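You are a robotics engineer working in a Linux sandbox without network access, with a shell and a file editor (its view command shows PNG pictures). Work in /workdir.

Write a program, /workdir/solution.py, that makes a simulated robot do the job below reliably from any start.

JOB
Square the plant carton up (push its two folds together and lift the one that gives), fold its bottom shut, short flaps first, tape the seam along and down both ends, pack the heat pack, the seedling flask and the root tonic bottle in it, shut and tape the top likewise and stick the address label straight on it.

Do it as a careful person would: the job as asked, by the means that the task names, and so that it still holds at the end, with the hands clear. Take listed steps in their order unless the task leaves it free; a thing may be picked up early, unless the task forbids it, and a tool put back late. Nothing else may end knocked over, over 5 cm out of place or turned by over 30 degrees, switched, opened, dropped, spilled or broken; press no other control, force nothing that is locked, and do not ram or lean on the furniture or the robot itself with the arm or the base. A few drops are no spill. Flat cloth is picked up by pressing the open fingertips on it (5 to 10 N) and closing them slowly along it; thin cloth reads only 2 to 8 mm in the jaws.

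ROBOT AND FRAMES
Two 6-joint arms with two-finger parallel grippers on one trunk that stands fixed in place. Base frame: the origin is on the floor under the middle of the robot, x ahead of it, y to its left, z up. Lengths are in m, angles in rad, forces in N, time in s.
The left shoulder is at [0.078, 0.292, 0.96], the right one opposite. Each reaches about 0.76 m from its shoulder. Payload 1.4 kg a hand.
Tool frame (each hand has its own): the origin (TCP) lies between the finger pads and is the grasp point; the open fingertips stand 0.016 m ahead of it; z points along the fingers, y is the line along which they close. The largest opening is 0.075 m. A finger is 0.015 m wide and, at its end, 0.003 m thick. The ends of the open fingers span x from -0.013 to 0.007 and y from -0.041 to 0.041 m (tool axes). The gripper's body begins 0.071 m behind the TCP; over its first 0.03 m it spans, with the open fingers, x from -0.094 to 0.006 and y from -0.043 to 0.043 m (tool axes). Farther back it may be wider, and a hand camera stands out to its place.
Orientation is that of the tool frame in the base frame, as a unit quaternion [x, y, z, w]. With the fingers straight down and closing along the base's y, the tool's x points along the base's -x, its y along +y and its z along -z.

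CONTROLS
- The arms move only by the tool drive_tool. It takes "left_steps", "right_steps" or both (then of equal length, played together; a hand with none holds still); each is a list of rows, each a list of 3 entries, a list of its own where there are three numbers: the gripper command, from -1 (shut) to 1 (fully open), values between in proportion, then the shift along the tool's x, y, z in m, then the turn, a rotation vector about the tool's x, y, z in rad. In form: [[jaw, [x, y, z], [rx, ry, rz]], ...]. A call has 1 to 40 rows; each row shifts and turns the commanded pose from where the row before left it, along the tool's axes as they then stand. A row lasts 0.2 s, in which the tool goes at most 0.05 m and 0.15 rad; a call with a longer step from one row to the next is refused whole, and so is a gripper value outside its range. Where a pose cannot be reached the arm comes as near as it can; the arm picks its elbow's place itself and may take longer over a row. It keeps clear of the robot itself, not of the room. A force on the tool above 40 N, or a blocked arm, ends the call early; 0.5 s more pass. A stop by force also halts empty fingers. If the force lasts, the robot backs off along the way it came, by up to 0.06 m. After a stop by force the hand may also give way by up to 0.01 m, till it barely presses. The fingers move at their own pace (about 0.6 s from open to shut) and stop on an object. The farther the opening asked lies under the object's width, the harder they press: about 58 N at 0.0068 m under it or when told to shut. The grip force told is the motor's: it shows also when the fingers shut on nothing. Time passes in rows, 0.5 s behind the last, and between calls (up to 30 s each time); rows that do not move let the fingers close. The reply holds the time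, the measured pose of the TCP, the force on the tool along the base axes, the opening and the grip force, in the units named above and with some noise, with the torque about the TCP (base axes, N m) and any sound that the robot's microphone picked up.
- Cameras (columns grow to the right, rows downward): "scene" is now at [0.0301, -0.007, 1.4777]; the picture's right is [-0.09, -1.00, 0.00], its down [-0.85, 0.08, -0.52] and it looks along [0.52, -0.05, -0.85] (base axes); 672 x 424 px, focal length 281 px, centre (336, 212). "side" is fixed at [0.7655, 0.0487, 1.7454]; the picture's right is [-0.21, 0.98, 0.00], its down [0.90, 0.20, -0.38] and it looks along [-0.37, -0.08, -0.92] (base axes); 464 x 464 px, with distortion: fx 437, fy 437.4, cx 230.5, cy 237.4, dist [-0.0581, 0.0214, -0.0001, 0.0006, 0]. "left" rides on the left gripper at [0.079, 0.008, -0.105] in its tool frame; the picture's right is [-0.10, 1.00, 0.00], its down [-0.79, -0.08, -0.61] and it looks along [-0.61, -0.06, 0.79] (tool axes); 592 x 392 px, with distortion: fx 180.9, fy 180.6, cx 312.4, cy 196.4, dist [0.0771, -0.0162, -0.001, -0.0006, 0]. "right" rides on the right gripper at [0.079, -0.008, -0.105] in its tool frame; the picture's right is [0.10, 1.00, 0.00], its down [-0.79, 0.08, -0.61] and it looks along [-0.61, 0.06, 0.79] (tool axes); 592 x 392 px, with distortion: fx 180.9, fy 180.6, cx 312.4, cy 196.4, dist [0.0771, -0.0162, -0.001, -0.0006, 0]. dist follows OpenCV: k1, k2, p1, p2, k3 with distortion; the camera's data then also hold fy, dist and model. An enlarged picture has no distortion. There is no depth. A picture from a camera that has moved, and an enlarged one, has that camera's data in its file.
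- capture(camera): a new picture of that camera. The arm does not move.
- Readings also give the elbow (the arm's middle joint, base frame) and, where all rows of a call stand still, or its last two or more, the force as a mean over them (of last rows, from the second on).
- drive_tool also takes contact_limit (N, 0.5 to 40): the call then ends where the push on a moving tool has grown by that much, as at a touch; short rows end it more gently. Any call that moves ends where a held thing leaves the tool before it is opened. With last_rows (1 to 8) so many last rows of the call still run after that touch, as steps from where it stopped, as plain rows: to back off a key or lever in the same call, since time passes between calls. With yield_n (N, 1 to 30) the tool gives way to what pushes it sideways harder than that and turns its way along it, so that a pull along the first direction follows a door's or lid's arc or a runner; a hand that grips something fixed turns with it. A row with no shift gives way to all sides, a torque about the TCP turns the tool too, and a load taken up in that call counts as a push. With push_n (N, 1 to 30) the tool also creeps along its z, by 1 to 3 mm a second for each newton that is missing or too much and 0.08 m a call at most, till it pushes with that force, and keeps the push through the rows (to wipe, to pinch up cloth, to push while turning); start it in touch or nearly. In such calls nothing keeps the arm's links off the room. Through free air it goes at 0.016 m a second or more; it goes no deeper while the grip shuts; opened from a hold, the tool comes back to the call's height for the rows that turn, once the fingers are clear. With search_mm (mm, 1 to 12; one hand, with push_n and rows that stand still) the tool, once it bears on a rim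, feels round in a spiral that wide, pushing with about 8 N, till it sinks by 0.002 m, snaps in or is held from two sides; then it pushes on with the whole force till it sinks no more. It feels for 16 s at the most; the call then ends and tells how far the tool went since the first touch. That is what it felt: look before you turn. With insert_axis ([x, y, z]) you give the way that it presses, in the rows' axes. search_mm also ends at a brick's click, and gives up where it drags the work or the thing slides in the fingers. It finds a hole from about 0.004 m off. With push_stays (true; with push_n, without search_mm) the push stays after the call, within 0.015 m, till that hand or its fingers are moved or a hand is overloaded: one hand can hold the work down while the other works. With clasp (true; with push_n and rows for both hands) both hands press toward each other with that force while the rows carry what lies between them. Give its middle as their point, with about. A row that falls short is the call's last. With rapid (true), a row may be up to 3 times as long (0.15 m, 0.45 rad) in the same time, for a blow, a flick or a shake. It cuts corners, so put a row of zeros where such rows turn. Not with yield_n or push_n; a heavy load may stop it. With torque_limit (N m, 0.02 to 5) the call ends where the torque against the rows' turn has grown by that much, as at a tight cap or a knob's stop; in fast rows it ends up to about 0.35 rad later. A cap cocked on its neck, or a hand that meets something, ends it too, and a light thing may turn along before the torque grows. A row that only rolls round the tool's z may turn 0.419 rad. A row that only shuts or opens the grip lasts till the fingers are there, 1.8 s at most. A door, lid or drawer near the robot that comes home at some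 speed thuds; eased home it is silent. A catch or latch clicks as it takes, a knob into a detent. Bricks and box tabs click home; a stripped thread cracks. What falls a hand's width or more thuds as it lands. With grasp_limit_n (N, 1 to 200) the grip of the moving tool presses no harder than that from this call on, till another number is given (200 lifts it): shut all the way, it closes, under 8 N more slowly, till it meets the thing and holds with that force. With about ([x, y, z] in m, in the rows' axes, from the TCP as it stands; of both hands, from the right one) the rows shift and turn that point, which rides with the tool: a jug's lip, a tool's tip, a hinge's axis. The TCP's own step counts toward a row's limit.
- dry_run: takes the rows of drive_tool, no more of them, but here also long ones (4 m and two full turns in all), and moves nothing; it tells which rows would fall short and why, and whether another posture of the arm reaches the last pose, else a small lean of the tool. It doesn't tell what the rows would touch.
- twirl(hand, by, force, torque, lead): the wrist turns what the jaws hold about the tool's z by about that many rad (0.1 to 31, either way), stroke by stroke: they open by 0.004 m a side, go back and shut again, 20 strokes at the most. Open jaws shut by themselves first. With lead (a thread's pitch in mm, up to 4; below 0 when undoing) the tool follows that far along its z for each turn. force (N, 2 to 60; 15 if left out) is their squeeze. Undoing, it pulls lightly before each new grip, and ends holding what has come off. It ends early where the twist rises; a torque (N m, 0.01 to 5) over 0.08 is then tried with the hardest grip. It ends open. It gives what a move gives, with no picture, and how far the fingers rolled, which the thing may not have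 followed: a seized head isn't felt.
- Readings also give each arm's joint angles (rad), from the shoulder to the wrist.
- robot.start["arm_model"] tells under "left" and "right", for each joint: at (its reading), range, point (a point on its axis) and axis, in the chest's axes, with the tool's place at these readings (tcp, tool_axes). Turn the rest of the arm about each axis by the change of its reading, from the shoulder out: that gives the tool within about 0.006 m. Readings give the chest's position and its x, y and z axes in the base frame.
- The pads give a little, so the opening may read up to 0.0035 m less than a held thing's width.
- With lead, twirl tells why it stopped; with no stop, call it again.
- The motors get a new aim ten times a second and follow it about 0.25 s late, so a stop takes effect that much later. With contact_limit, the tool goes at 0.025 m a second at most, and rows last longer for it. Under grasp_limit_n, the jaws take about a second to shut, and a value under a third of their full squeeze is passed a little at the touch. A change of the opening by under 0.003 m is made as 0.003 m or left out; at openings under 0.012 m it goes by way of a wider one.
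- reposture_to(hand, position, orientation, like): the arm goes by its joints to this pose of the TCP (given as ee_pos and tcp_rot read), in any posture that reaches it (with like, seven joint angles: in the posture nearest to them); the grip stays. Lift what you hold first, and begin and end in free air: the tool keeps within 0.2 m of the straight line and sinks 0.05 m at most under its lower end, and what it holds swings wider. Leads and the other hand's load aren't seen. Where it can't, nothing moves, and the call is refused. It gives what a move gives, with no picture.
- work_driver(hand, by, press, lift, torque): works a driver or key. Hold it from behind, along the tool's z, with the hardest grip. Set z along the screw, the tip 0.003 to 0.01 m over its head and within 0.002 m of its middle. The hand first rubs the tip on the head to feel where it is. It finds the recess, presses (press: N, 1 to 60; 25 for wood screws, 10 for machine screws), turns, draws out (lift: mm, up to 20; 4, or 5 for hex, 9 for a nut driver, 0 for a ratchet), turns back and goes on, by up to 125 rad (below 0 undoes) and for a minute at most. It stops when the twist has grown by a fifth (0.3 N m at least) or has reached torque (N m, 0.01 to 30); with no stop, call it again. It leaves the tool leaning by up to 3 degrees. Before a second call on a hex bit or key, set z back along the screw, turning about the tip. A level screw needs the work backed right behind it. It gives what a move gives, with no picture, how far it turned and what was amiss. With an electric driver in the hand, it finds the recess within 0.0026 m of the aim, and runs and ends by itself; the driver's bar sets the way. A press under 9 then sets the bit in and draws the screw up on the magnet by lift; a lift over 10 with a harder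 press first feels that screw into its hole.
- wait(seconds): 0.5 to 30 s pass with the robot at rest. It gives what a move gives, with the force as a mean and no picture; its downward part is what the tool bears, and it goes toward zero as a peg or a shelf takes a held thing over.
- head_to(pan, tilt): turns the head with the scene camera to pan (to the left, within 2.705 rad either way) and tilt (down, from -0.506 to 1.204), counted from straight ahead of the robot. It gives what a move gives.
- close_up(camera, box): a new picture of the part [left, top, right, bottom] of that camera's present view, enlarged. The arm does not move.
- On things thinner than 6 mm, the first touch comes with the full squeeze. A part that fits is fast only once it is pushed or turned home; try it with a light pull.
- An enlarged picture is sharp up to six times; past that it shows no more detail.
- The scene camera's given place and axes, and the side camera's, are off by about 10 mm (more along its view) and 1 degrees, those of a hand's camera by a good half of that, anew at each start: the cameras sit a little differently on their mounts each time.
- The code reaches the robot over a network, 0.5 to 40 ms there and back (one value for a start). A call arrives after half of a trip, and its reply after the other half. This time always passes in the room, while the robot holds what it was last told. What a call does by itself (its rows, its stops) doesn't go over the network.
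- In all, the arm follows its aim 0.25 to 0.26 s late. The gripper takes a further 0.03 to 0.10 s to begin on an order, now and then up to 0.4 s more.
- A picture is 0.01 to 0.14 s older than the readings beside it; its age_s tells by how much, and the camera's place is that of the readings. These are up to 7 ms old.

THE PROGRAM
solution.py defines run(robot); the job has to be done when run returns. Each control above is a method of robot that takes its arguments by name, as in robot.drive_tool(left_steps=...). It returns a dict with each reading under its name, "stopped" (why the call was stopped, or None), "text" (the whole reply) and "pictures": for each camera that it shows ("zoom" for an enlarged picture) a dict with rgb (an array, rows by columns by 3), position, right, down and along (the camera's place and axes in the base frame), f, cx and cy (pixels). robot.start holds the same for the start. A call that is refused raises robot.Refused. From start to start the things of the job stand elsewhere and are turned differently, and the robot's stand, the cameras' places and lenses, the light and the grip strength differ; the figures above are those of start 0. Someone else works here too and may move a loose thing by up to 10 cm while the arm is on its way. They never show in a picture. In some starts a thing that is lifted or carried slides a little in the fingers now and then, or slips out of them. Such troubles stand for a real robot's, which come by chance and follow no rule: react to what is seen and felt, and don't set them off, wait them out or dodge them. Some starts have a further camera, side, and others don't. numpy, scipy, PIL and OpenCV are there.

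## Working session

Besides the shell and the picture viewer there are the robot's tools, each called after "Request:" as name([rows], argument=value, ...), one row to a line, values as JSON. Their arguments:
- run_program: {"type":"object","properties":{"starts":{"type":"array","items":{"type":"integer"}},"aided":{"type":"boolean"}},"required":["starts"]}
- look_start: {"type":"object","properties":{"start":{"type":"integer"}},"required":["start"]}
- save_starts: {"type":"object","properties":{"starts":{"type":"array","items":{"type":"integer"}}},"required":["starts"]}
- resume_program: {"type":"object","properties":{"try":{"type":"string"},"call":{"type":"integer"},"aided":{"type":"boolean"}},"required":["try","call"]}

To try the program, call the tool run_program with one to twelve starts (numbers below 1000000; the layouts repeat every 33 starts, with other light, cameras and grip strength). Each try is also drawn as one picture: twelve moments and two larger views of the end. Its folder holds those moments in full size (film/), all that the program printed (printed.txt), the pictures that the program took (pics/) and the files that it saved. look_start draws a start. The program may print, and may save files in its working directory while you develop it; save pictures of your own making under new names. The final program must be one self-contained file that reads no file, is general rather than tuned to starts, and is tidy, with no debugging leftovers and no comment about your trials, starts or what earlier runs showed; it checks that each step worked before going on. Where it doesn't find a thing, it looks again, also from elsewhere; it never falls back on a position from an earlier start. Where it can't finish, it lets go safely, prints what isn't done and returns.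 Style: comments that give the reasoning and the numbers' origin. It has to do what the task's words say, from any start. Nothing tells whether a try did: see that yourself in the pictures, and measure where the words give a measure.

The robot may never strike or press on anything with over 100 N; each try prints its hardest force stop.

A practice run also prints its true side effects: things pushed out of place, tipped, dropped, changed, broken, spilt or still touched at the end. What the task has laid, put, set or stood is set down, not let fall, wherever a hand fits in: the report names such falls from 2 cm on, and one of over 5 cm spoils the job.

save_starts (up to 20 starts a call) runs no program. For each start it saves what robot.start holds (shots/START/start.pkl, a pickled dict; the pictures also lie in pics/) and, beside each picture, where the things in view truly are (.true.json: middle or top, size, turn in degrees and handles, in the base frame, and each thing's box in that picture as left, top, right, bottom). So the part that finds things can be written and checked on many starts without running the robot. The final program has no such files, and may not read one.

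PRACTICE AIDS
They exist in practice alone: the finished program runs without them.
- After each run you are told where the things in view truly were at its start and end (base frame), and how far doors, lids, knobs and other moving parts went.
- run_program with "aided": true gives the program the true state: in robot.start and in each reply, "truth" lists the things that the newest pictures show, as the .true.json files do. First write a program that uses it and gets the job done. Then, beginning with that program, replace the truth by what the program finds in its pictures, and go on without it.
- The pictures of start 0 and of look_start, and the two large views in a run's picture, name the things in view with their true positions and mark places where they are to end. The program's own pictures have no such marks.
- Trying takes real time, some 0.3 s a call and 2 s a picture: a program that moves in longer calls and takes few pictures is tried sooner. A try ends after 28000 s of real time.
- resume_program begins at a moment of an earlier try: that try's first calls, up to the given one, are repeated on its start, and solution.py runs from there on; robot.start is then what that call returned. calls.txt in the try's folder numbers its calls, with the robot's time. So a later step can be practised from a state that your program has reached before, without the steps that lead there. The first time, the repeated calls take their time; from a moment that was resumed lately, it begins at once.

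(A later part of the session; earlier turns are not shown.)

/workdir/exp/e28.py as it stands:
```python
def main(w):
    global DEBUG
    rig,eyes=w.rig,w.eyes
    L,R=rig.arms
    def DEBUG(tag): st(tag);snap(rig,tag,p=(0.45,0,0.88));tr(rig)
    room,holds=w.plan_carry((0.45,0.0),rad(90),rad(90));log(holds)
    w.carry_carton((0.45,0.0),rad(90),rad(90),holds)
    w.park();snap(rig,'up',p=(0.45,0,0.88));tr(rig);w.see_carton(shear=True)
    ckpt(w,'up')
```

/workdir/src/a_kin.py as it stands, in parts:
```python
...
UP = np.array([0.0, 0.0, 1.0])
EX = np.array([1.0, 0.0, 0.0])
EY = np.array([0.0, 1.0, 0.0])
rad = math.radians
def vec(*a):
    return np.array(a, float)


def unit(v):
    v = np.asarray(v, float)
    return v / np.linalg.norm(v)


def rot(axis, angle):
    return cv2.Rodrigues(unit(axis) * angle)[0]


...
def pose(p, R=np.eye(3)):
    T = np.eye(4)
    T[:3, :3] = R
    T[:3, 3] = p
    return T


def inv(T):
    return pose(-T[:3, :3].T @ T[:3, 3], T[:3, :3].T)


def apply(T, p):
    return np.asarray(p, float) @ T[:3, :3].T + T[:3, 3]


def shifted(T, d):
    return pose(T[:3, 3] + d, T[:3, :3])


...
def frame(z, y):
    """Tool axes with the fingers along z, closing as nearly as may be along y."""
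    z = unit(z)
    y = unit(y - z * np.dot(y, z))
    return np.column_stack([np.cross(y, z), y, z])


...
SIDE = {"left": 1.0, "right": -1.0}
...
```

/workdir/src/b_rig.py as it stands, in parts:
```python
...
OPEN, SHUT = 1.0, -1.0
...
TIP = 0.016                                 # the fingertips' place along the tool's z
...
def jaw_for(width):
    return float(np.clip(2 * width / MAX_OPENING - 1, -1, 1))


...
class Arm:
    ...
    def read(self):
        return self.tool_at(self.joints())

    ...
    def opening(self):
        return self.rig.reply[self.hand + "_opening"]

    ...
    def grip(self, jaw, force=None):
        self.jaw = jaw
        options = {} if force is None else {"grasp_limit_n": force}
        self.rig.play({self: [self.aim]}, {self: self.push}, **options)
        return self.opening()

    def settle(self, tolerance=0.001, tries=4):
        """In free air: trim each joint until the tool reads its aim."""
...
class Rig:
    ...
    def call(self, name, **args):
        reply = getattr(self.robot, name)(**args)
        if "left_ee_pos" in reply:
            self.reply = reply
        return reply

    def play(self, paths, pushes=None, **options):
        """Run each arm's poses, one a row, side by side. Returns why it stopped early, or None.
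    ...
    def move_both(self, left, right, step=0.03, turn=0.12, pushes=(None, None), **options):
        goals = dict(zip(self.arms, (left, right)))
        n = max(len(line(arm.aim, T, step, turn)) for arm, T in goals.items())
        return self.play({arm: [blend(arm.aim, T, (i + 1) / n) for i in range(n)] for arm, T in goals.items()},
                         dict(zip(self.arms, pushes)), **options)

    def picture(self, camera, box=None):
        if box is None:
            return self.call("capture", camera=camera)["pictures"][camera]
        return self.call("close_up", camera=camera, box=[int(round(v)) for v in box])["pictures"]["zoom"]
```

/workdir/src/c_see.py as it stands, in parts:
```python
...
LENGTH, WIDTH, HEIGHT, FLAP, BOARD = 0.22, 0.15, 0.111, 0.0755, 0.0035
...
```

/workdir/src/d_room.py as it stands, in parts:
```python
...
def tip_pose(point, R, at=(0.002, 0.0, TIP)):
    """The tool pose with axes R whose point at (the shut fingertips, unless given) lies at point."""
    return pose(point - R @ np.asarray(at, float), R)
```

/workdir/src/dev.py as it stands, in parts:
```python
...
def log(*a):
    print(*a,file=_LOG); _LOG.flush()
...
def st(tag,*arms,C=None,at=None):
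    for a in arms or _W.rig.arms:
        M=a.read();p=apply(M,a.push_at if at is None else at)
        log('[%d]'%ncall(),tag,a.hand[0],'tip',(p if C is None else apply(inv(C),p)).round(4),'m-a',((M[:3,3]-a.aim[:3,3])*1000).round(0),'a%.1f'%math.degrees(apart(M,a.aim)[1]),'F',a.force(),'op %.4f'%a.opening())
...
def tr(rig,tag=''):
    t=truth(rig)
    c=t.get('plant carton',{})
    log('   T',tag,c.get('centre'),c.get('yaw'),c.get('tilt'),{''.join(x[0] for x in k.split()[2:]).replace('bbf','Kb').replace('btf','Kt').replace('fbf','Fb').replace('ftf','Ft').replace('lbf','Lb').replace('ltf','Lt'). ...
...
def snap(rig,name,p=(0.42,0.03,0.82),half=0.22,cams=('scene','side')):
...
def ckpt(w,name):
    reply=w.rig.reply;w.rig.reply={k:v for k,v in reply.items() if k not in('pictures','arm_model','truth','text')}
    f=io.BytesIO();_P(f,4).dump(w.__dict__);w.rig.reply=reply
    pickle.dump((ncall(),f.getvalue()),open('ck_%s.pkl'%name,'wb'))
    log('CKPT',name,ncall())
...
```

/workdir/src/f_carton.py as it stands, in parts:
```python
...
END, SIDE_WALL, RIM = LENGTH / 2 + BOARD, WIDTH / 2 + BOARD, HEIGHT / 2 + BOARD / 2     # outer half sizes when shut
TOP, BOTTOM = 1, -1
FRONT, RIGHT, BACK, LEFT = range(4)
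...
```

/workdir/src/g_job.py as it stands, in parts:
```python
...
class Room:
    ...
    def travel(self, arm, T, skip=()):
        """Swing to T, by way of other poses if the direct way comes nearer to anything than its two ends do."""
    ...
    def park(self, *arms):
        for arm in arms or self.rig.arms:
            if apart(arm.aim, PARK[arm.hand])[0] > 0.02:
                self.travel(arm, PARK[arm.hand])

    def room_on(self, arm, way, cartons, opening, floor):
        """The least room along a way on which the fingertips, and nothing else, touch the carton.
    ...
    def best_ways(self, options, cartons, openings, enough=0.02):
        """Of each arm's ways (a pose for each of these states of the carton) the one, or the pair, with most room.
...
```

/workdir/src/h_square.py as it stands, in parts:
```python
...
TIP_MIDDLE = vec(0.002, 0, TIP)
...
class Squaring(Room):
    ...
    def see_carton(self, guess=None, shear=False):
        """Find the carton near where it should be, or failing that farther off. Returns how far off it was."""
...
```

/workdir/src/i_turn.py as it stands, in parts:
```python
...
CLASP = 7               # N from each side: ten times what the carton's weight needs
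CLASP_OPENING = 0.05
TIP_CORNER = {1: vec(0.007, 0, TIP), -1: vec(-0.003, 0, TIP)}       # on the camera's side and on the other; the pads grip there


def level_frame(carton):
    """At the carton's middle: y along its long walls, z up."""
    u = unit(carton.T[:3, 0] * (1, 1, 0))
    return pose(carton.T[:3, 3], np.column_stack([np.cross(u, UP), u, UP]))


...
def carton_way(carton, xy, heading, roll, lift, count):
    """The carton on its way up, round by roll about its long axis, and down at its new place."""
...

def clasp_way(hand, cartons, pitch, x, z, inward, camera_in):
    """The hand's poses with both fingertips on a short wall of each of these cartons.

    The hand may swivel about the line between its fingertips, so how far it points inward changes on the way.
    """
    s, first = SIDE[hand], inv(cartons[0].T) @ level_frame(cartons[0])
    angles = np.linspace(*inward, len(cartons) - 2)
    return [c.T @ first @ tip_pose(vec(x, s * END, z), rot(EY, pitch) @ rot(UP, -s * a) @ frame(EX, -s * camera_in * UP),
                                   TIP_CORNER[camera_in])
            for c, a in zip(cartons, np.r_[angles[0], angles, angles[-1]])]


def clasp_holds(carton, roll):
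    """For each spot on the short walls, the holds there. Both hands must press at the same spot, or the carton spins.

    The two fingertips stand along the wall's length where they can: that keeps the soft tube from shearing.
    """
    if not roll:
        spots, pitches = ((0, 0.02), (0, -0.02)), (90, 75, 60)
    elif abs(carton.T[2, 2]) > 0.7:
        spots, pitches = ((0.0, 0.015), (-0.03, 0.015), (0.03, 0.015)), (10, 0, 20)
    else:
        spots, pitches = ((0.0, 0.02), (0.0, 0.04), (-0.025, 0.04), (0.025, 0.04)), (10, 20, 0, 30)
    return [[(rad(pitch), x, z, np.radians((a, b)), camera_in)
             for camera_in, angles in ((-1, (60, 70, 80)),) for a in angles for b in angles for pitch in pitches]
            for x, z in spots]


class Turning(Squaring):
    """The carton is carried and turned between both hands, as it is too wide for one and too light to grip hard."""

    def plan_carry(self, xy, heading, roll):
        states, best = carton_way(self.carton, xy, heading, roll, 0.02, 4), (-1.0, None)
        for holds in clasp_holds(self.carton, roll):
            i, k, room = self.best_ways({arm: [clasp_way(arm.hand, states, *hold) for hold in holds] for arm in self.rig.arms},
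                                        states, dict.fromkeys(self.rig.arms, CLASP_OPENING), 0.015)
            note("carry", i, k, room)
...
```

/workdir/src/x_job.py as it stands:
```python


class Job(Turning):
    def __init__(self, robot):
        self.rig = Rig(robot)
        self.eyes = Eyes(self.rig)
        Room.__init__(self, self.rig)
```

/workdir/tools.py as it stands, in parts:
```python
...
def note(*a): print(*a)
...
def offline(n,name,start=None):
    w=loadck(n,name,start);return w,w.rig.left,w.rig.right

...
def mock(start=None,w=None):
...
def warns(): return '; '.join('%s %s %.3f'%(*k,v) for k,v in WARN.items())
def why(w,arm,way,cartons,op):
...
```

Request:
resume_program(try="runs/047_start17", call=153, aided=true)

```text
start 17: the program ran to its end; ended at 332 s after 36 calls; force stops 0; side effects: none; picture: runs/054_start17/film.png
truly, at the start (base frame, m): plant carton middle [0.467, 0.049, 0.742], turned -86.0 degrees; heat pack middle [0.593, 0.217, 0.751], turned 60.0 degrees; plant carton inside top [0.418, 0.046, 0.818], turned -86.0 degrees; seedling flask middle [0.442, 0.234, 0.779], turned 173.0 degrees; root tonic bottle middle [0.711, 0.214, 0.781], turned 143.0 degrees; address label middle [0.585, -0.263, 0.815], turned -128.0 degrees; plant carton back bottom flap middle [0.383, -0.106, 0.751], turned to 0.0 degrees (shut 90.0, open 0.0); plant carton front bottom flap middle [0.374, 0.044, 0.742], turned to 0.0 degrees (shut 90.0, open 0.0); plant carton left bottom flap middle [0.375, 0.079, 0.748], turned to 0.0 degrees (shut 90.0, open 0.0); plant carton back wall middle [0.477, -0.1, 0.751], turned to 178.0 degrees (shut 90.0, open 0.0); plant carton left wall middle [0.465, 0.085, 0.748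], turned to 2.0 degrees (shut 90.0, open 0.0); plant carton back top flap middle [0.57, -0.094, 0.751], turned to 0.0 degrees (shut 90.0, open 0.0); plant carton front top flap middle [0.561, 0.055, 0.742], turned to 0.0 degrees (shut 90.0, open 0.0); plant carton left top flap middle [0.555, 0.09, 0.748], turned to 0.0 degrees (shut 90.0, open 0.0); green tape gun middle [0.517, 0.37, 0.769], turned 1.0 degrees
truly, at the end (base frame, m): plant carton middle [0.473, 0.039, 0.742], turned -82.0 degrees; heat pack middle [0.593, 0.226, 0.751], turned 62.0 degrees; seedling flask middle [0.442, 0.234, 0.779], turned 173.0 degrees; root tonic bottle middle [0.711, 0.214, 0.781], turned 143.0 degrees; address label middle [0.585, -0.263, 0.815], turned -128.0 degrees; plant carton left wall middle [0.459, 0.134, 0.817], turned to 78.1 degrees (shut 90.0, open 0.0); plant carton left top flap middle [0.548, 0.147, 0.817], turned to 0.0 degrees (shut 90.0, open 0.0); plant carton right wall middle [0.491, -0.087, 0.817], turned to 78.1 degrees (shut 90.0, open 0.0); plant carton right top flap middle [0.58, -0.075, 0.817], turned to -0.0 degrees (shut 90.0, open 0.0); plant carton back wall middle [0.477, 0.008, 0.892], turned to 101.9 degrees (shut 90.0, open 0.0); plant carton back top flap middle [0.57, 0.021, 0.892], turned to 0.1 degrees (shut 90.0, open 0.0); plant carton right bottom flap middle [0.402, -0.099, 0.817], turned to 1.2 degrees (shut 90.0, open 0.0); plant carton left bottom flap middle [0.37, 0.121, 0.817], turned to 0.3 degrees (shut 90.0, open 0.0); plant carton back bottom flap middle [0.384, -0.005, 0.893], turned to -0.7 degrees (shut 90.0, open 0.0); label feeder middle [0.605, -0.279, 0.777], turned -128.0 degrees; plant carton front top flap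 middle [0.566, 0.052, 0.742], turned to 0.9 degrees (shut 90.0, open 0.0)
truly, parts that move: plant carton back bottom flap turns from 90 (shut) to 0 (open) degrees: 0 at the start, -1.2 to 0 on the way, -0.7 at the end; plant carton front bottom flap turns from 90 (shut) to 0 (open) degrees: 0 at the start, 0 to 0 on the way, 0 at the end; plant carton left bottom flap turns from 90 (shut) to 0 (open) degrees: 0 at the start, 0 to 0.3 on the way, 0.3 at the end; plant carton back wall turns from 90 (shut) to 0 (open) degrees: 178 at the start, 89.6 to 178 on the way, 101.9 at the end; plant carton left wall turns from 90 (shut) to 0 (open) degrees: 2 at the start, 2 to 90.4 on the way, 78.1 at the end; plant carton back top flap turns from 90 (shut) to 0 (open) degrees: 0 at the start, 0 to 0.1 on the way, 0.1 at the end; plant carton front top flap turns from 90 (shut) to 0 (open) degrees: 0 at the start, 0 to 1.3 on the way, 0.9 at the end; plant carton left top flap turns from 90 (shut) to 0 (open) degrees: 0 at the start, 0 to 0 on the way, 0 at the end
```

```bash
cd /workdir; R=$(./last); sed "s/{'Kb.*'lw'//" $R/log.txt | cut -c1-78
```

```text
--- 40 7
   T 0 gap 0.1801 F -0.4 0.3 [0.508, 0.006, 0.742] -88.0 0 : 90.3, 'Rb': 1.2, 
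[162] carton False [0.5158 0.009  0.8185] 90.3528079210615 fill 0.949 off 0.00
--- 45 7
   T 0 gap 0.1805 F -0.2 0.4 [0.507, 0.007, 0.742] -88.0 0 : 90.2, 'Rb': 1.2, 
[170] carton False [0.5158 0.0096 0.8185] 90.3528079210615 fill 0.950 off 0.00
--- 20 14
   T 0 gap 0.2236 F 13.2 -12.7 [0.503, 0.007, 0.823] -88.0 2 : 89.2, 'Rb': 1.2
   T 8 gap 0.2237 F 10.5 -11.6 [0.492, 0.006, 0.823] -88.0 10 : 89.1, 'Rb': 1.
   T 12 gap 0.2236 F 10.8 -10.5 [0.488, 0.006, 0.824] -88.0 14 : 89.5, 'Rb': 1
   T 16 gap 0.2237 F 10.9 -10.8 [0.481, 0.006, 0.826] -88.0 18 : 89.4, 'Rb': 1
   T 20 gap 0.2235 F 10.5 -10.7 [0.476, 0.005, 0.829] -88.0 22 : 89.3, 'Rb': 1
   T 24 gap 0.1966 F 6.6 -5.5 [0.478, 0.023, 0.806] -74.0 26 : 56.8, 'Rb': 1.2
[188] carton False [0.4827 0.0259 0.8171] 78.89365201844504 fill 0.955 off 0.0
[189] carton True [0.4821 0.0258 0.8172] 79.25175064040181 fill 0.951 off 0.04
```

```bash
cd /workdir; cat > exp/e30.py <<'E'
def main(w):
    rig,eyes=w.rig,w.eyes
    L,R=arms=rig.arms
    for pitch,inw,op,F in ((40,72,0.05,7),(55,76,0.05,7),(55,65,0.05,7),(40,62,0.0,7),(40,62,0.02,7),(40,62,0.075,7),(55,55,0.05,7)):
        hold=(rad(pitch),-0.01,0.03,np.radians((inw,inw)),-1)
        c=w.carton;u=c.T[:3,0]
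        P={a:clasp_way(a.hand,[c]*4,*hold)[0] for a in arms}
        for a in arms: a.jaw=jaw_for(op)
        def go(z,f,away=0): rig.move_both(*(shifted(P[a],z*UP+away*SIDE[a.hand]*u) for a in arms),pushes=[-f*SIDE[a.hand]*u for a in arms],step=0.015,turn=0.06)
        log('---',pitch,inw,op,'down %.3f'%-P[L][2,2],[round(w.room_on(a,[P[a]],[c],0.05,-1),3) for a in arms])
        go(0,0,0.015);go(0,0,0.015)
        for arm in arms: arm.settle(0.002)
        go(0,0);go(0,F);go(0.025,F)
        rig.picture('scene');tr(rig,'%.3f %.3f'%tuple(apply(a.read(),a.push_at)[2]-apply(P[a],a.push_at)[2] for a in arms))
        go(0,F);go(0,0);go(0,0,0.015)
        w.see_carton(shear=True)
E
./mk exp/e30.py 47 near
```

```text
resume try runs/047_start17 call 153
```

Request:
resume_program(try="runs/047_start17", call=153, aided=true)

```text
start 17: the program ran to its end; ended at 373 s after 91 calls; force stops 0; side effects: none; picture: runs/055_start17/film.png
truly, at the start (base frame, m): plant carton middle [0.467, 0.049, 0.742], turned -86.0 degrees; heat pack middle [0.593, 0.217, 0.751], turned 60.0 degrees; plant carton inside top [0.418, 0.046, 0.818], turned -86.0 degrees; seedling flask middle [0.442, 0.234, 0.779], turned 173.0 degrees; root tonic bottle middle [0.711, 0.214, 0.781], turned 143.0 degrees; address label middle [0.585, -0.263, 0.815], turned -128.0 degrees; plant carton back bottom flap middle [0.383, -0.106, 0.751], turned to 0.0 degrees (shut 90.0, open 0.0); plant carton front bottom flap middle [0.374, 0.044, 0.742], turned to 0.0 degrees (shut 90.0, open 0.0); plant carton left bottom flap middle [0.375, 0.079, 0.748], turned to 0.0 degrees (shut 90.0, open 0.0); plant carton back wall middle [0.477, -0.1, 0.751], turned to 178.0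 degrees (shut 90.0, open 0.0); plant carton left wall middle [0.465, 0.085, 0.748], turned to 2.0 degrees (shut 90.0, open 0.0); plant carton back top flap middle [0.57, -0.094, 0.751], turned to 0.0 degrees (shut 90.0, open 0.0); plant carton front top flap middle [0.561, 0.055, 0.742], turned to 0.0 degrees (shut 90.0, open 0.0); plant carton left top flap middle [0.555, 0.09, 0.748], turned to 0.0 degrees (shut 90.0, open 0.0); green tape gun middle [0.517, 0.37, 0.769], turned 1.0 degrees
truly, at the end (base frame, m): plant carton middle [0.51, 0.001, 0.742], turned -88.0 degrees; heat pack middle [0.593, 0.226, 0.751], turned 62.0 degrees; seedling flask middle [0.442, 0.234, 0.779], turned 173.0 degrees; root tonic bottle middle [0.711, 0.214, 0.781], turned 143.0 degrees; address label middle [0.585, -0.263, 0.815], turned -128.0 degrees; plant carton left wall middle [0.506, 0.111, 0.819], turned to 88.4 degrees (shut 90.0, open 0.0); plant carton right wall middle [0.514, -0.113, 0.819], turned to 88.4 degrees (shut 90.0, open 0.0); plant carton right bottom flap middle [0.424, -0.116, 0.818], turned to 1.2 degrees (shut 90.0, open 0.0); plant carton left bottom flap middle [0.416, 0.107, 0.819], turned to 0.3 degrees (shut 90.0, open 0.0); plant carton left top flap middle [0.596, 0.114, 0.819], turned to 0.0 degrees (shut 90.0, open 0.0); plant carton right top flap middle [0.604, -0.109, 0.818], turned to 0.0 degrees (shut 90.0, open 0.0); plant carton back wall middle [0.51, -0.003, 0.895], turned to 91.6 degrees (shut 90.0, open 0.0); plant carton back bottom flap middle [0.416, -0.007, 0.896], turned to -1.1 degrees (shut 90.0, open 0.0); plant carton back top flap middle [0.604, 0.001, 0.895], turned to 0.0 degrees (shut 90.0, open 0.0); label feeder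 middle [0.605, -0.279, 0.777], turned -128.0 degrees; plant carton front bottom flap middle [0.416, -0.003, 0.742], turned to 0.0 degrees (shut 90.0, open 0.0)
truly, parts that move: plant carton back bottom flap turns from 90 (shut) to 0 (open) degrees: 0 at the start, -1.2 to 0 on the way, -1.1 at the end; plant carton front bottom flap turns from 90 (shut) to 0 (open) degrees: 0 at the start, 0 to 0 on the way, 0 at the end; plant carton left bottom flap turns from 90 (shut) to 0 (open) degrees: 0 at the start, 0 to 0.3 on the way, 0.3 at the end; plant carton back wall turns from 90 (shut) to 0 (open) degrees: 178 at the start, 87.4 to 178 on the way, 91.6 at the end; plant carton left wall turns from 90 (shut) to 0 (open) degrees: 2 at the start, 2 to 92.6 on the way, 88.4 at the end; plant carton back top flap turns from 90 (shut) to 0 (open) degrees: 0 at the start, 0 to 0 on the way, 0 at the end; plant carton front top flap turns from 90 (shut) to 0 (open) degrees: 0 at the start, 0 to 1.2 on the way, 1.2 at the end; plant carton left top flap turns from 90 (shut) to 0 (open) degrees: 0 at the start, 0 to 0 on the way, 0 at the end
```

```bash
cd /workdir; R=$(./last); sed "s/{'Kb.*'lw'//" $R/log.txt | cut -c1-88 | grep -v carton
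```

```text
--- 40 72 0.05 down 0.199 [np.float64(0.009), np.float64(-0.016)]
   T 0.017 0.020 [0.495, 0.004, 0.757] -88.0 7 : 90.3, 'Rb': 1.2, 'Rt': -0.0, 'rw': 90.3
--- 55 76 0.05 down 0.198 [np.float64(0.011), np.float64(-0.017)]
   T 0.016 0.016 [0.501, -0.001, 0.751] -88.0 4 : 92.6, 'Rb': 1.2, 'Rt': 0.0, 'rw': 92.6
--- 55 65 0.05 down 0.346 [np.float64(0.024), np.float64(-0.004)]
   T 0.023 0.024 [0.507, -0.001, 0.742] -89.0 0 : 90.0, 'Rb': 1.2, 'Rt': 0.0, 'rw': 90.0
--- 40 62 0.0 down 0.302 [np.float64(0.018), np.float64(0.005)]
   T 0.026 0.023 [0.508, 0.0, 0.742] -90.0 0 : 89.2, 'Rb': 1.2, 'Rt': 0.0, 'rw': 89.2}
--- 40 62 0.02 down 0.302 [np.float64(0.019), np.float64(0.005)]
   T 0.022 0.022 [0.508, 0.0, 0.742] -89.0 0 : 89.5, 'Rb': 1.2, 'Rt': 0.0, 'rw': 89.5}
--- 40 62 0.075 down 0.302 [np.float64(0.019), np.float64(0.004)]
   T 0.021 0.021 [0.509, 0.001, 0.742] -89.0 0 : 89.2, 'Rb': 1.2, 'Rt': 0.0, 'rw': 89.2}
--- 55 55 0.05 down 0.470 [np.float64(0.016), np.float64(0.014)]
   T 0.022 0.024 [0.51, 0.001, 0.742] -88.0 0 : 88.8, 'Rb': 1.2, 'Rt': 0.0, 'rw': 88.8}
```

```bash
cd /workdir
cat exp/m1.py; python3 - <<'E'
s=open('src/i_turn.py').read()
old=s[s.index('def clasp_way'):s.index('class Turning')]
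new='''def clasp_way(hand, cartons, pitch, x, z, inward, camera_in):
    """The hand's poses with both fingertips on a short wall of each of these cartons.

    The hand swivels about the line between its fingertips, to point at least that far inward and to stay near level.
    """
    s, first, way = SIDE[hand], inv(cartons[0].T) @ level_frame(cartons[0]), []
    for c in cartons:
        T = c.T @ first
        slope = abs((T[:3, :3] @ rot(EY, pitch))[2, 0])
        a = max(inward, math.acos(LEVEL / max(slope, LEVEL)))
        way.append(T @ tip_pose(vec(x, s * END, z), rot(EY, pitch) @ rot(UP, -s * a) @ frame(EX, -s * camera_in * UP),
                                TIP_CORNER[camera_in]))
    return way


def clasp_holds(carton, roll):
    """For each spot on the short walls, the holds there. Both hands must press at the same spot, or the carton spins.

    The two fingertips stand along the wall's length where they can: that keeps the soft tube from shearing.
    """
    if abs(carton.T[2, 2]) > 0.7:
        spots = ((0.0, 0.015), (-0.03, 0.015), (0.03, 0.015))
    else:
        spots = ((-0.02, 0.025), (-0.03, 0.04), (0.0, 0.04))
    return [[(rad(pitch), x, z, rad(inward), camera_in)
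             for camera_in in (-1, 1) for inward in (60, 70, 80) for pitch in (0, 15, -15, -30, -45)] for x, z in spots]


'''
s=s.replace(old,new)
s=s.replace("CLASP_OPENING = 0.05\n","CLASP_OPENING = 0.05\nLEVEL = 0.19            # sine of the fingers' slope: steeper than 15 degrees, their tips slide on an upright wall\n")
s=s.replace("-1: vec(-0.003, 0, TIP)}","-1: vec(-0.0065, 0, TIP)}")
open('src/i_turn.py','w').write(s)
E
cat > /tmp/t.py <<'E'
exec(open('tools.py').read())
w,L,R=offline(41,'square')
mock(w=w)
for xy in ((0.45,0.0),(0.42,0.0),(0.48,0.0)):
    NOTES.clear();room,holds=w.plan_carry(xy,rad(90),rad(90));print(xy,room,np.round(holds,3).tolist(),NOTES)
    states=carton_way(w.carton,xy,rad(90),rad(90),0.02,4)
    for a,h in zip((L,R),holds): print(why(w,a,clasp_way(a.hand,states,*h),states,0.05))
states=carton_way(w.carton,(0.45,0),rad(90),rad(90),0.02,4)
for cam in (-1,1):
  for p in (15,0,-15,-30,-45):
    print(cam,p,'   ||   '.join(why(w,a,clasp_way(a.hand,states,rad(p),-0.03,0.04,rad(60),cam),states,0.05) for a in (L,R)))
E
python3 /tmp/t.py
```

```text
exec(open('/workdir/tools.py').read())
import time
for s in map(int,sys.argv[1:]) if sys.argv[1:] else range(33):
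    w=mock(s);t=time.time();e=''
    try:
        w.square_up();c=w.carton.T[:2,3]
        room,holds=w.plan_carry((0.44,c[1]),rad(90),rad(90));w.carry_carton((0.44,c[1]),rad(90),rad(90),holds)
    except Exception as x: e='FAILED %s %s'%(x,[f.name+':%d'%f.lineno for f in traceback.extract_tb(x.__traceback__)][2:])
    print(s,'%.0fs'%(time.time()-t),[n for n in NOTES if n.split()[0] in('push','overbend','carry')],warns(),e)
(0.45, 0.0) 0.00039262104365439185 [[0.0, 0.0, 0.04, 1.396, -1.0], [0.262, 0.0, 0.04, 1.047, -1.0]] ['carry 21 1 -0.01', 'carry 1 1 0.0', 'carry 10 1 0.0']
flask 0 | q4 7 | q5 21 | q5 18 | flask 1 | flask 1
c71 18 | c71 18 | q5 33 | q5 21 | q5 19 | q5 19
(0.42, 0.0) -0.0017796192432088 [[0.262, -0.03, 0.04, 1.047, -1.0], [0.262, -0.03, 0.04, 1.047, -1.0]] ['carry 1 1 -0.01', 'carry 1 1 -0.002', 'carry 5 1 -0.02']
q4 10 | c56 19 | q5 35 | q5 20 | q5 18 | flask -2
q4 17 | c66 21 | q5 33 | q5 21 | q5 19 | q5 19
(0.48, 0.0) 0.009943151257482973 [[0.262, -0.03, 0.04, 1.047, -1.0], [0.262, -0.03, 0.04, 1.047, -1.0]] ['carry 1 1 -0.0', 'carry 1 1 0.01', 'carry 1 11 0.002']
q4 10 | c56 19 | q5 35 | q5 20 | q5 18 | q5 18
q4 17 | c66 21 | q5 33 | q5 21 | q5 19 | label 10
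-1 15 q4 10 | c56 19 | q5 35 | q5 20 | q5 18 | flask 0   ||   q4 17 | c66 21 | q5 33 | q5 21 | q5 19 | q5 19
-1 0 q4 -37 | q4 -30 | c66 30 | q5 25 | q5 18 | flask 6   ||   q4 -33 | q4 -25 | c71 32 | q5 25 | q5 20 | label 18
-1 -15 q4 -72 | q4 -68 | c56 18 | q5 33 | q5 20 | q5 20   ||   q4 -70 | q4 -65 | c71 17 | q5 34 | q5 22 | label 8
-1 -30 q4 -88 | q4 -85 | q4 14 | c66 32 | q5 24 | q5 24   ||   q4 -89 | q4 -86 | q4 13 | c71 31 | q5 26 | label 12
-1 -45 q4 -98 | q4 -96 | q4 -35 | c66 18 | q5 33 | q5 33   ||   q4 -104 | q4 -103 | q4 -36 | c71 16 | q5 35 | label 27
1 15 flask -6 | flask 7 | q5 28 | q5 18 | q5 19 | flask 5   ||   label 8 | label 18 | q5 27 | q5 20 | q5 20 | q5 20
1 0 flask -5 | q4 3 | q5 43 | q5 21 | q5 18 | flask -0   ||   q4 2 | q4 8 | q5 42 | q5 22 | q5 19 | label 11
1 -15 q4 -40 | q4 -35 | c21 51 | q5 27 | flask 12 | flask -4   ||   q4 -38 | q4 -33 | c21 56 | q5 28 | q5 20 | label 16
1 -30 q4 -60 | q4 -56 | q4 37 | q5 42 | flask 16 | flask 12   ||   q4 -61 | q4 -58 | q4 36 | q5 43 | q5 23 | label 21
1 -45 q4 -77 | q4 -74 | q4 -6 | c21 52 | q5 27 | flask 21   ||   q4 -85 | q4 -82 | q4 -8 | c120 53 | q5 29 | label 21
```

```bash
cd /workdir; sed -i 's/(0.45,0.0)/(0.48,0.0)/g' exp/e28.py; ./mk exp/e28.py 41 square
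```

```text
resume try runs/041_start17 call 148
```

Request:
resume_program(try="runs/041_start17", call=148, aided=true)

```text
start 17: the program ran to its end; ended at 329 s after 21 calls; force stops 0; side effects: none; picture: runs/056_start17/film.png
truly, at the start (base frame, m): plant carton middle [0.467, 0.049, 0.742], turned -86.0 degrees; heat pack middle [0.593, 0.217, 0.751], turned 60.0 degrees; plant carton inside top [0.418, 0.046, 0.818], turned -86.0 degrees; seedling flask middle [0.442, 0.234, 0.779], turned 173.0 degrees; root tonic bottle middle [0.711, 0.214, 0.781], turned 143.0 degrees; address label middle [0.585, -0.263, 0.815], turned -128.0 degrees; plant carton back bottom flap middle [0.383, -0.106, 0.751], turned to 0.0 degrees (shut 90.0, open 0.0); plant carton front bottom flap middle [0.374, 0.044, 0.742], turned to 0.0 degrees (shut 90.0, open 0.0); plant carton left bottom flap middle [0.375, 0.079, 0.748], turned to 0.0 degrees (shut 90.0, open 0.0); plant carton back wall middle [0.477, -0.1, 0.751], turned to 178.0 degrees (shut 90.0, open 0.0); plant carton left wall middle [0.465, 0.085, 0.748], turned to 2.0 degrees (shut 90.0, open 0.0); plant carton back top flap middle [0.57, -0.094, 0.751], turned to 0.0 degrees (shut 90.0, open 0.0); plant carton front top flap middle [0.561, 0.055, 0.742], turned to 0.0 degrees (shut 90.0, open 0.0); plant carton left top flap middle [0.555, 0.09, 0.748], turned to 0.0 degrees (shut 90.0, open 0.0); green tape gun middle [0.517, 0.37, 0.769], turned 1.0 degrees
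truly, at the end (base frame, m): plant carton middle [0.397, -0.002, 0.871], turned -90.0 degrees; heat pack middle [0.593, 0.226, 0.751], turned 62.0 degrees; plant carton inside top [0.474, -0.002, 0.921], turned -90.0 degrees; seedling flask middle [0.442, 0.234, 0.779], turned 173.0 degrees; root tonic bottle middle [0.711, 0.214, 0.781], turned 143.0 degrees; address label middle [0.585, -0.263, 0.815], turned -128.0 degrees; pot deck middle [0.518, -0.595, 0.754], turned -2.0 degrees; parts block middle [0.408, -0.82, 0.748], turned -90.0 degrees; green tape gun middle [0.517, 0.37, 0.769], turned 1.0 degrees; level float middle [0.408, -0.863, 0.789], turned -90.0 degrees
truly, parts that move: plant carton back bottom flap turns from 90 (shut) to 0 (open) degrees: 0 at the start, -1.2 to 0 on the way, -1.2 at the end; plant carton front bottom flap turns from 90 (shut) to 0 (open) degrees: 0 at the start, 0 to 0 on the way, 0 at the end; plant carton left bottom flap turns from 90 (shut) to 0 (open) degrees: 0 at the start, 0 to 0.3 on the way, 0.3 at the end; plant carton back wall turns from 90 (shut) to 0 (open) degrees: 178 at the start, 88.3 to 178 on the way, 90.3 at the end; plant carton left wall turns from 90 (shut) to 0 (open) degrees: 2 at the start, 2 to 91.7 on the way, 89.7 at the end; plant carton back top flap turns from 90 (shut) to 0 (open) degrees: 0 at the start, 0 to 1 on the way, 1 at the end; plant carton front top flap turns from 90 (shut) to 0 (open) degrees: 0 at the start, 0 to 0.2 on the way, 0.2 at the end; plant carton left top flap turns from 90 (shut) to 0 (open) degrees: 0 at the start, 0 to 0 on the way, 0 at the end
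```

```bash
cd /workdir; R=$(./last); cut -c1-150 $R/log.txt; ./mont 2 600 $R/s_*.png
```

```text
[148] carry 1 1 -0.0003126460533299808
[148] carry 1 1 0.009943151257482973
[148] carry 1 11 0.002326256360106714
((0.2617993877991494, -0.03, 0.04, 1.0471975511965976, -1), (0.2617993877991494, -0.03, 0.04, 1.0471975511965976, -1))
[153] clasped l tip [0.4812 0.1191 0.8581] m-a [ 1. -1. -0.] a0.3 F [-2.   8.7  2.4] op 0.0496
[153] clasped r tip [ 0.4887 -0.105   0.8572] m-a [-1.  1. -1.] a0.3 F [-1.  -7.7  0.9] op 0.0500
   T  [0.507, 0.005, 0.742] -88.0 0 {'Kb': -1.2, 'Kt': 0.0, 'bw': 89.9, 'Fb': 0.0, 'Lb': 0.3, 'Lt': 0.0, 'lw': 90.1, 'Rb': 1.2, 'Rt': -0.0, 'rw': 90.1
[156] mid l tip [0.5012 0.1162 0.9554] m-a [-1. -2. -7.] a1.4 F [-7.8  2.1  0.1] op 0.0496
[156] mid r tip [ 0.5063 -0.1084  0.9578] m-a [-1.  1. -4.] a1.5 F [-0.1 -4.9 -0.2] op 0.0500
   T  [0.432, 0.0, 0.857] -88.0 46 {'Kb': -1.2, 'Kt': 0.0, 'bw': 90.7, 'Fb': 0.0, 'Lb': 0.3, 'Lt': 0.0, 'lw': 89.3, 'Rb': 1.2, 'Rt': -0.0, 'rw': 89.3}
[159] turned l tip [0.5195 0.1124 0.9182] m-a [-0. -1. -3.] a0.9 F [-13.2   0.3  -0.4] op 0.0496
[159] turned r tip [ 0.5184 -0.1117  0.9172] m-a [-1.  2. -3.] a1.5 F [-10.2   0.7  -0.4] op 0.0500
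   T  [0.397, -0.001, 0.89] -90.0 90 {'Kb': -1.2, 'Kt': 0.0, 'bw': 90.5, 'Fb': 0.0, 'Lb': 0.3, 'Lt': 0.0, 'lw': 89.5, 'Rb': 1.2, 'Rt': -0.0, 'rw': 89.
   T  [0.397, -0.002, 0.871] -90.0 90 {}
[169] carton False [ 0.4819 -0.0006  0.871 ] 89.99470929910474 fill 0.953 off 0.0029
CKPT up 169
```

View /tmp/a.png

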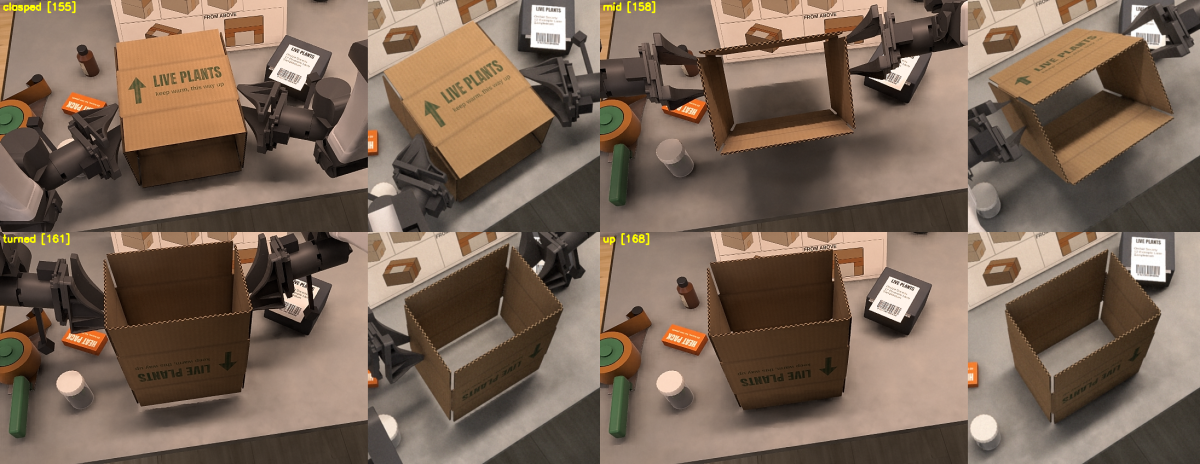

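```bash
cd /workdir
cat > src/j_fold.py <<'E'


# ---------------------------------------------------------- folding the flaps

SHORT_FLAPS, LONG_FLAPS = (RIGHT, LEFT), (FRONT, BACK)


def upper_end(carton):
    return TOP if carton.T[2, 2] > 0 else BOTTOM


def with_flaps(carton, flaps, angle):
    """The carton with these of its upper flaps folded in by angle."""
    other = copy.copy(carton)
    other.flaps = {end: f.copy() for end, f in carton.flaps.items()}
    other.flaps[upper_end(carton)][list(flaps)] = angle
    return other


def flap_frame(carton, flap):
    """At the middle of an upper flap's crease: x toward the middle of the carton, z up."""
    hinges = apply(carton.T, carton.hinges())
    a, b = hinges[flap], hinges[(flap + 1) % 4]
    inward = unit(np.cross(b - a, UP))
    inward *= np.sign(inward @ (carton.T[:3, 3] - a))
    return pose((a + b) / 2 - BOARD / 2 * inward + (HEIGHT / 2 - BOARD * (flap % 2)) * UP,
                np.column_stack([inward, np.cross(UP, inward), UP]))


def flap_point(angle, radius, along=0.0):
    """In the flap's frame: a point on its outer face, and the direction in which a push there folds it."""
    push = vec(math.cos(angle), 0, -math.sin(angle))
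    return vec(radius * math.sin(angle), along, radius * math.cos(angle)) - BOARD / 2 * push, push


def pointing(heading, slope, roll):
    """Tool axes with the fingers toward heading and down by slope; at roll 0 the camera is on top."""
    return rot(UP, heading) @ rot(EY, slope) @ frame(EX, -EY) @ rot(UP, roll)


def flap_way(F, angles, radius, along, heading, slope, roll):
    return [F @ tip_pose(flap_point(a, radius, along)[0], pointing(heading, slope, roll)) for a in angles]


FLAP_HOLDS = [np.radians((heading, slope, roll)) for slope in (55, 40, 70) for heading in (0, -30, 30, -60, 60, -85, 85)
              for roll in (0, 180, -90, 90)]


class Folding(Turning):
    """Opposite flaps are folded together, one by each hand, so that the light carton is neither slid nor tipped."""

    def plan_fold(self, flaps, end, radius):
        angles, best = np.linspace(0, end, 4), (-1.0, None)
        states = [with_flaps(self.carton, flaps, a) for a in angles]
        for order in (flaps, flaps[::-1]):
            frames = [flap_frame(self.carton, flap) for flap in order]
            if frames[0][1, 0] > 0.5:
                continue
            i, k, room = self.best_ways({arm: [flap_way(F, angles, radius, 0.0, *hold) for hold in FLAP_HOLDS]
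                                         for arm, F in zip(self.rig.arms, frames)}, states, dict.fromkeys(self.rig.arms, 0.0))
            note("fold", order, np.degrees(FLAP_HOLDS[i or 0]), np.degrees(FLAP_HOLDS[k or 0]), room)
            if room > best[0]:
                best = (room, dict(zip(self.rig.arms, zip(frames, (FLAP_HOLDS[i], FLAP_HOLDS[k])))))
        return best

    def fold_to(self, holds, angles, radius, force):
        return self.rig.play({arm: flap_way(F, angles, radius, 0.0, *hold) for arm, (F, hold) in holds.items()},
                             {arm: [force * F[:3, :3] @ flap_point(a, radius)[1] for a in angles] for arm, (F, _) in holds.items()})

    def reach_flaps(self, holds, radius):
        for arm, (F, hold) in holds.items():
            arm.jaw, arm.push_at = SHUT, TIP_MIDDLE
            self.travel(arm, flap_way(F, [rad(-25)], radius, 0.0, *hold)[0])
        self.fold_to(holds, np.radians((-18, -12)), radius, 0)
        for arm in holds:
            arm.settle(0.002)
E
sed -i 's/class Job(Turning)/class Job(Folding)/' src/x_job.py
cat > /tmp/t.py <<'E'
exec(open('tools.py').read())
import time
w,L,R=offline(56,'up')
mock(w=w)
t=time.time();room,holds=w.plan_fold(SHORT_FLAPS,rad(115),0.06);print(time.time()-t)
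w.reach_flaps(holds,0.06);w.fold_to(holds,np.radians(np.arange(0,116,5)),0.06,1);print(warns())
w.carton=with_flaps(w.carton,SHORT_FLAPS,rad(90))
w.plan_fold(LONG_FLAPS,rad(92),0.06);print(NOTES)
E
python3 /tmp/t.py
```

```text
0.6584041118621826

['fold (3, 1) [  0.  55. 180.] [  0.  55. 180.] 0.012', 'fold (0, 2) [  0.  55. 180.] [-85.  40.   0.] -0.014', 'fold (2, 0) [85. 40.  0.] [  0.  55. 180.] -0.025']
```

```bash
cd /workdir; cat > exp/e32.py <<'E'
def main(w):
    rig,eyes=w.rig,w.eyes
    L,R=arms=rig.arms
    r=0.06
    room,holds=w.plan_fold(SHORT_FLAPS,rad(115),r)
    w.reach_flaps(holds,r);snap(rig,'at',p=(0.48,0,0.9))
    def T(tag): rig.picture('scene');tr(rig,tag)
    a0=-10
    for a in (45,90,105,120):
        w.fold_to(holds,np.radians(np.arange(a0,a+1,5)),r,1.0);T('at %d'%a);st('')
        if a==45: a0=45;continue
        if a==90: snap(rig,'f90',p=(0.48,0,0.9))
        rig.call('wait',seconds=5);T('held')
        w.fold_to(holds,np.radians(np.arange(a,a-61,-10)),r,0);T('off');rig.call('wait',seconds=8);T('later');a0=a-60
    w.park();snap(rig,'short',p=(0.48,0,0.9));tr(rig);ckpt(w,'short')
E
./mk exp/e32.py 56 up
```

```text
resume try runs/056_start17 call 169
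```

Request:
resume_program(try="runs/056_start17", call=169, aided=true)

```text
start 17: the program ran to its end; ended at 420 s after 45 calls; force stops 0; side effects: none; picture: runs/057_start17/film.png
truly, at the start (base frame, m): plant carton middle [0.467, 0.049, 0.742], turned -86.0 degrees; heat pack middle [0.593, 0.217, 0.751], turned 60.0 degrees; plant carton inside top [0.418, 0.046, 0.818], turned -86.0 degrees; seedling flask middle [0.442, 0.234, 0.779], turned 173.0 degrees; root tonic bottle middle [0.711, 0.214, 0.781], turned 143.0 degrees; address label middle [0.585, -0.263, 0.815], turned -128.0 degrees; plant carton back bottom flap middle [0.383, -0.106, 0.751], turned to 0.0 degrees (shut 90.0, open 0.0); plant carton front bottom flap middle [0.374, 0.044, 0.742], turned to 0.0 degrees (shut 90.0, open 0.0); plant carton left bottom flap middle [0.375, 0.079, 0.748], turned to 0.0 degrees (shut 90.0, open 0.0); plant carton back wall middle [0.477, -0.1, 0.751], turned to 178.0 degrees (shut 90.0, open 0.0); plant carton left wall middle [0.465, 0.085, 0.748], turned to 2.0 degrees (shut 90.0, open 0.0); plant carton back top flap middle [0.57, -0.094, 0.751], turned to 0.0 degrees (shut 90.0, open 0.0); plant carton front top flap middle [0.561, 0.055, 0.742], turned to 0.0 degrees (shut 90.0, open 0.0); plant carton left top flap middle [0.555, 0.09, 0.748], turned to 0.0 degrees (shut 90.0, open 0.0); green tape gun middle [0.517, 0.37, 0.769], turned 1.0 degrees
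truly, at the end (base frame, m): plant carton middle [0.396, -0.003, 0.871], turned -90.0 degrees; heat pack middle [0.593, 0.226, 0.751], turned 62.0 degrees; plant carton inside top [0.472, -0.003, 0.921], turned -90.0 degrees; seedling flask middle [0.442, 0.234, 0.779], turned 173.0 degrees; root tonic bottle middle [0.711, 0.214, 0.781], turned 143.0 degrees; address label middle [0.585, -0.263, 0.815], turned -128.0 degrees; pot deck middle [0.518, -0.595, 0.754], turned -2.0 degrees; parts block middle [0.408, -0.82, 0.748], turned -90.0 degrees; green tape gun middle [0.517, 0.37, 0.769], turned 1.0 degrees; level float middle [0.408, -0.863, 0.789], turned -90.0 degrees
truly, parts that move: plant carton back bottom flap turns from 90 (shut) to 0 (open) degrees: 0 at the start, -1.2 to 0 on the way, -1.1 at the end; plant carton front bottom flap turns from 90 (shut) to 0 (open) degrees: 0 at the start, 0 to 0 on the way, 0 at the end; plant carton left bottom flap turns from 90 (shut) to 0 (open) degrees: 0 at the start, 0 to 113.5 on the way, 67.2 at the end; plant carton back wall turns from 90 (shut) to 0 (open) degrees: 178 at the start, 88.3 to 178 on the way, 91.5 at the end; plant carton left wall turns from 90 (shut) to 0 (open) degrees: 2 at the start, 2 to 91.7 on the way, 88.5 at the end; plant carton back top flap turns from 90 (shut) to 0 (open) degrees: 0 at the start, 0 to 1.9 on the way, 1.3 at the end; plant carton front top flap turns from 90 (shut) to 0 (open) degrees: 0 at the start, 0 to 0.6 on the way, 0.6 at the end; plant carton left top flap turns from 90 (shut) to 0 (open) degrees: 0 at the start, 0 to 0 on the way, 0 at the end
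```

```bash
cd /workdir; R=$(./last); cut -c1-170 $R/log.txt; ./mont 2 600 $R/s_*.png
```

```text
[169] fold (3, 1) [  0.  55. 180.] [  0.  55. 180.] 0.012143453499849029
   T at 45 [0.397, -0.004, 0.871] -90.0 90 {'Kb': -1.2, 'Kt': 1.0, 'bw': 90.3, 'Fb': 0.0, 'Lb': 32.0, 'Lt': 0.0, 'lw': 89.7, 'Rb': 32.7, 'Rt': -0.0, 'rw': 89.7}
[184]  l tip [0.4847 0.0834 0.9727] m-a [ 2. 13.  6.] a2.7 F [-8.5  5.8  0.6] op 0.0000
[184]  r tip [ 0.4818 -0.0874  0.97  ] m-a [  0. -16.   4.] a2.8 F [ 0.7 -4.3  5.8] op 0.0000
   T at 90 [0.398, -0.004, 0.871] -90.0 90 {'Kb': -1.2, 'Kt': 1.8, 'bw': 90.3, 'Fb': 0.0, 'Lb': 80.7, 'Lt': 0.0, 'lw': 89.7, 'Rb': 85.9, 'Rt': -0.0, 'rw': 89.7}
[186]  l tip [0.4861 0.0556 0.935 ] m-a [ 3.  4. 10.] a1.7 F [ 8.1 -0.8  5.5] op 0.0000
[186]  r tip [ 0.4826 -0.0604  0.9296] m-a [ 1. -8.  5.] a1.6 F [-6.6 -4.7  2.7] op 0.0000
   T held [0.398, -0.004, 0.871] -90.0 90 {'Kb': -1.1, 'Kt': 1.8, 'bw': 90.4, 'Fb': 0.0, 'Lb': 81.2, 'Lt': 0.0, 'lw': 89.7, 'Rb': 86.2, 'Rt': -0.0, 'rw': 89.7}
   T off [0.397, -0.004, 0.871] -90.0 90 {'Kb': -1.1, 'bw': 90.7, 'Fb': 0.0, 'Ft': -0.0, 'Lb': 46.2, 'Lt': 0.0, 'lw': 89.3, 'Rb': 49.5, 'Rt': -0.0, 'rw': 89.3}
   T later [0.397, -0.004, 0.871] -90.0 90 {'Kb': -1.1, 'bw': 90.7, 'Fb': 0.0, 'Ft': -0.0, 'Lb': 46.2, 'Lt': 0.0, 'lw': 89.3, 'Rb': 49.5, 'Rt': -0.0, 'rw': 89.3}
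   T at 105 [0.398, -0.004, 0.871] -90.0 90 {'Kb': -1.1, 'Kt': 1.9, 'bw': 90.8, 'Fb': 0.0, 'Lb': 101.8, 'Lt': 0.0, 'lw': 89.2, 'Rb': 102.9, 'Rt': -0.0, 'rw': 89.2}
[196]  l tip [0.4871 0.052  0.9153] m-a [ 5. -0.  6.] a1.5 F [ 5.2 -1.4  3.6] op 0.0000
[196]  r tip [ 0.4847 -0.0539  0.9138] m-a [ 3. -0.  5.] a1.0 F [4.8 2.2 4.9] op 0.0000
   T held [0.398, -0.004, 0.871] -90.0 90 {'Kb': -1.1, 'Kt': 1.9, 'bw': 90.8, 'Fb': 0.0, 'Lb': 101.7, 'Lt': 0.0, 'lw': 89.2, 'Rb': 103.2, 'Rt': -0.0, 'rw': 89.2}
   T off [0.396, -0.004, 0.871] -90.0 90 {'Kb': -1.1, 'Kt': 1.2, 'bw': 91.1, 'Fb': 0.0, 'Lb': 59.0, 'Lt': 0.0, 'lw': 88.9, 'Rb': 60.3, 'Rt': -0.0, 'rw': 88.9}
   T later [0.396, -0.004, 0.871] -90.0 90 {'Kb': -1.1, 'Kt': 1.2, 'bw': 91.1, 'Fb': 0.0, 'Lb': 59.0, 'Lt': 0.0, 'lw': 88.9, 'Rb': 60.3, 'Rt': -0.0, 'rw': 88.9}
   T at 120 [0.396, -0.003, 0.871] -90.0 90 {'Kb': -1.1, 'Kt': 1.3, 'bw': 91.2, 'Fb': 0.0, 'Lb': 113.1, 'Lt': 0.0, 'lw': 88.8, 'Rb': 116.8, 'Rt': -0.0, 'rw': 88.8}
[204]  l tip [0.4877 0.0515 0.9023] m-a [ 5. -6.  8.] a1.8 F [ 4.1 -3.5  3.6] op 0.0000
[204]  r tip [ 0.4825 -0.0542  0.8981] m-a [1. 5. 3.] a1.4 F [5.6 2.8 3.9] op 0.0000
   T held [0.396, -0.003, 0.871] -90.0 90 {'Kb': -1.1, 'Kt': 1.3, 'bw': 91.2, 'Fb': 0.0, 'Lb': 113.5, 'Lt': 0.0, 'lw': 88.8, 'Rb': 117.0, 'Rt': -0.0, 'rw': 88.8}
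   T off [0.396, -0.003, 0.871] -90.0 90 {'Kb': -1.1, 'bw': 91.5, 'Fb': 0.0, 'Ft': 0.6, 'Lb': 67.2, 'Lt': 0.0, 'lw': 88.5, 'Rb': 69.3, 'Rt': -0.0, 'rw': 88.5}
   T later [0.396, -0.003, 0.871] -90.0 90 {'Kb': -1.1, 'bw': 91.5, 'Fb': 0.0, 'Ft': 0.6, 'Lb': 67.2, 'Lt': 0.0, 'lw': 88.5, 'Rb': 69.3, 'Rt': -0.0, 'rw': 88.5}
   T  [0.396, -0.003, 0.871] -90.0 90 {}
CKPT short 214
```

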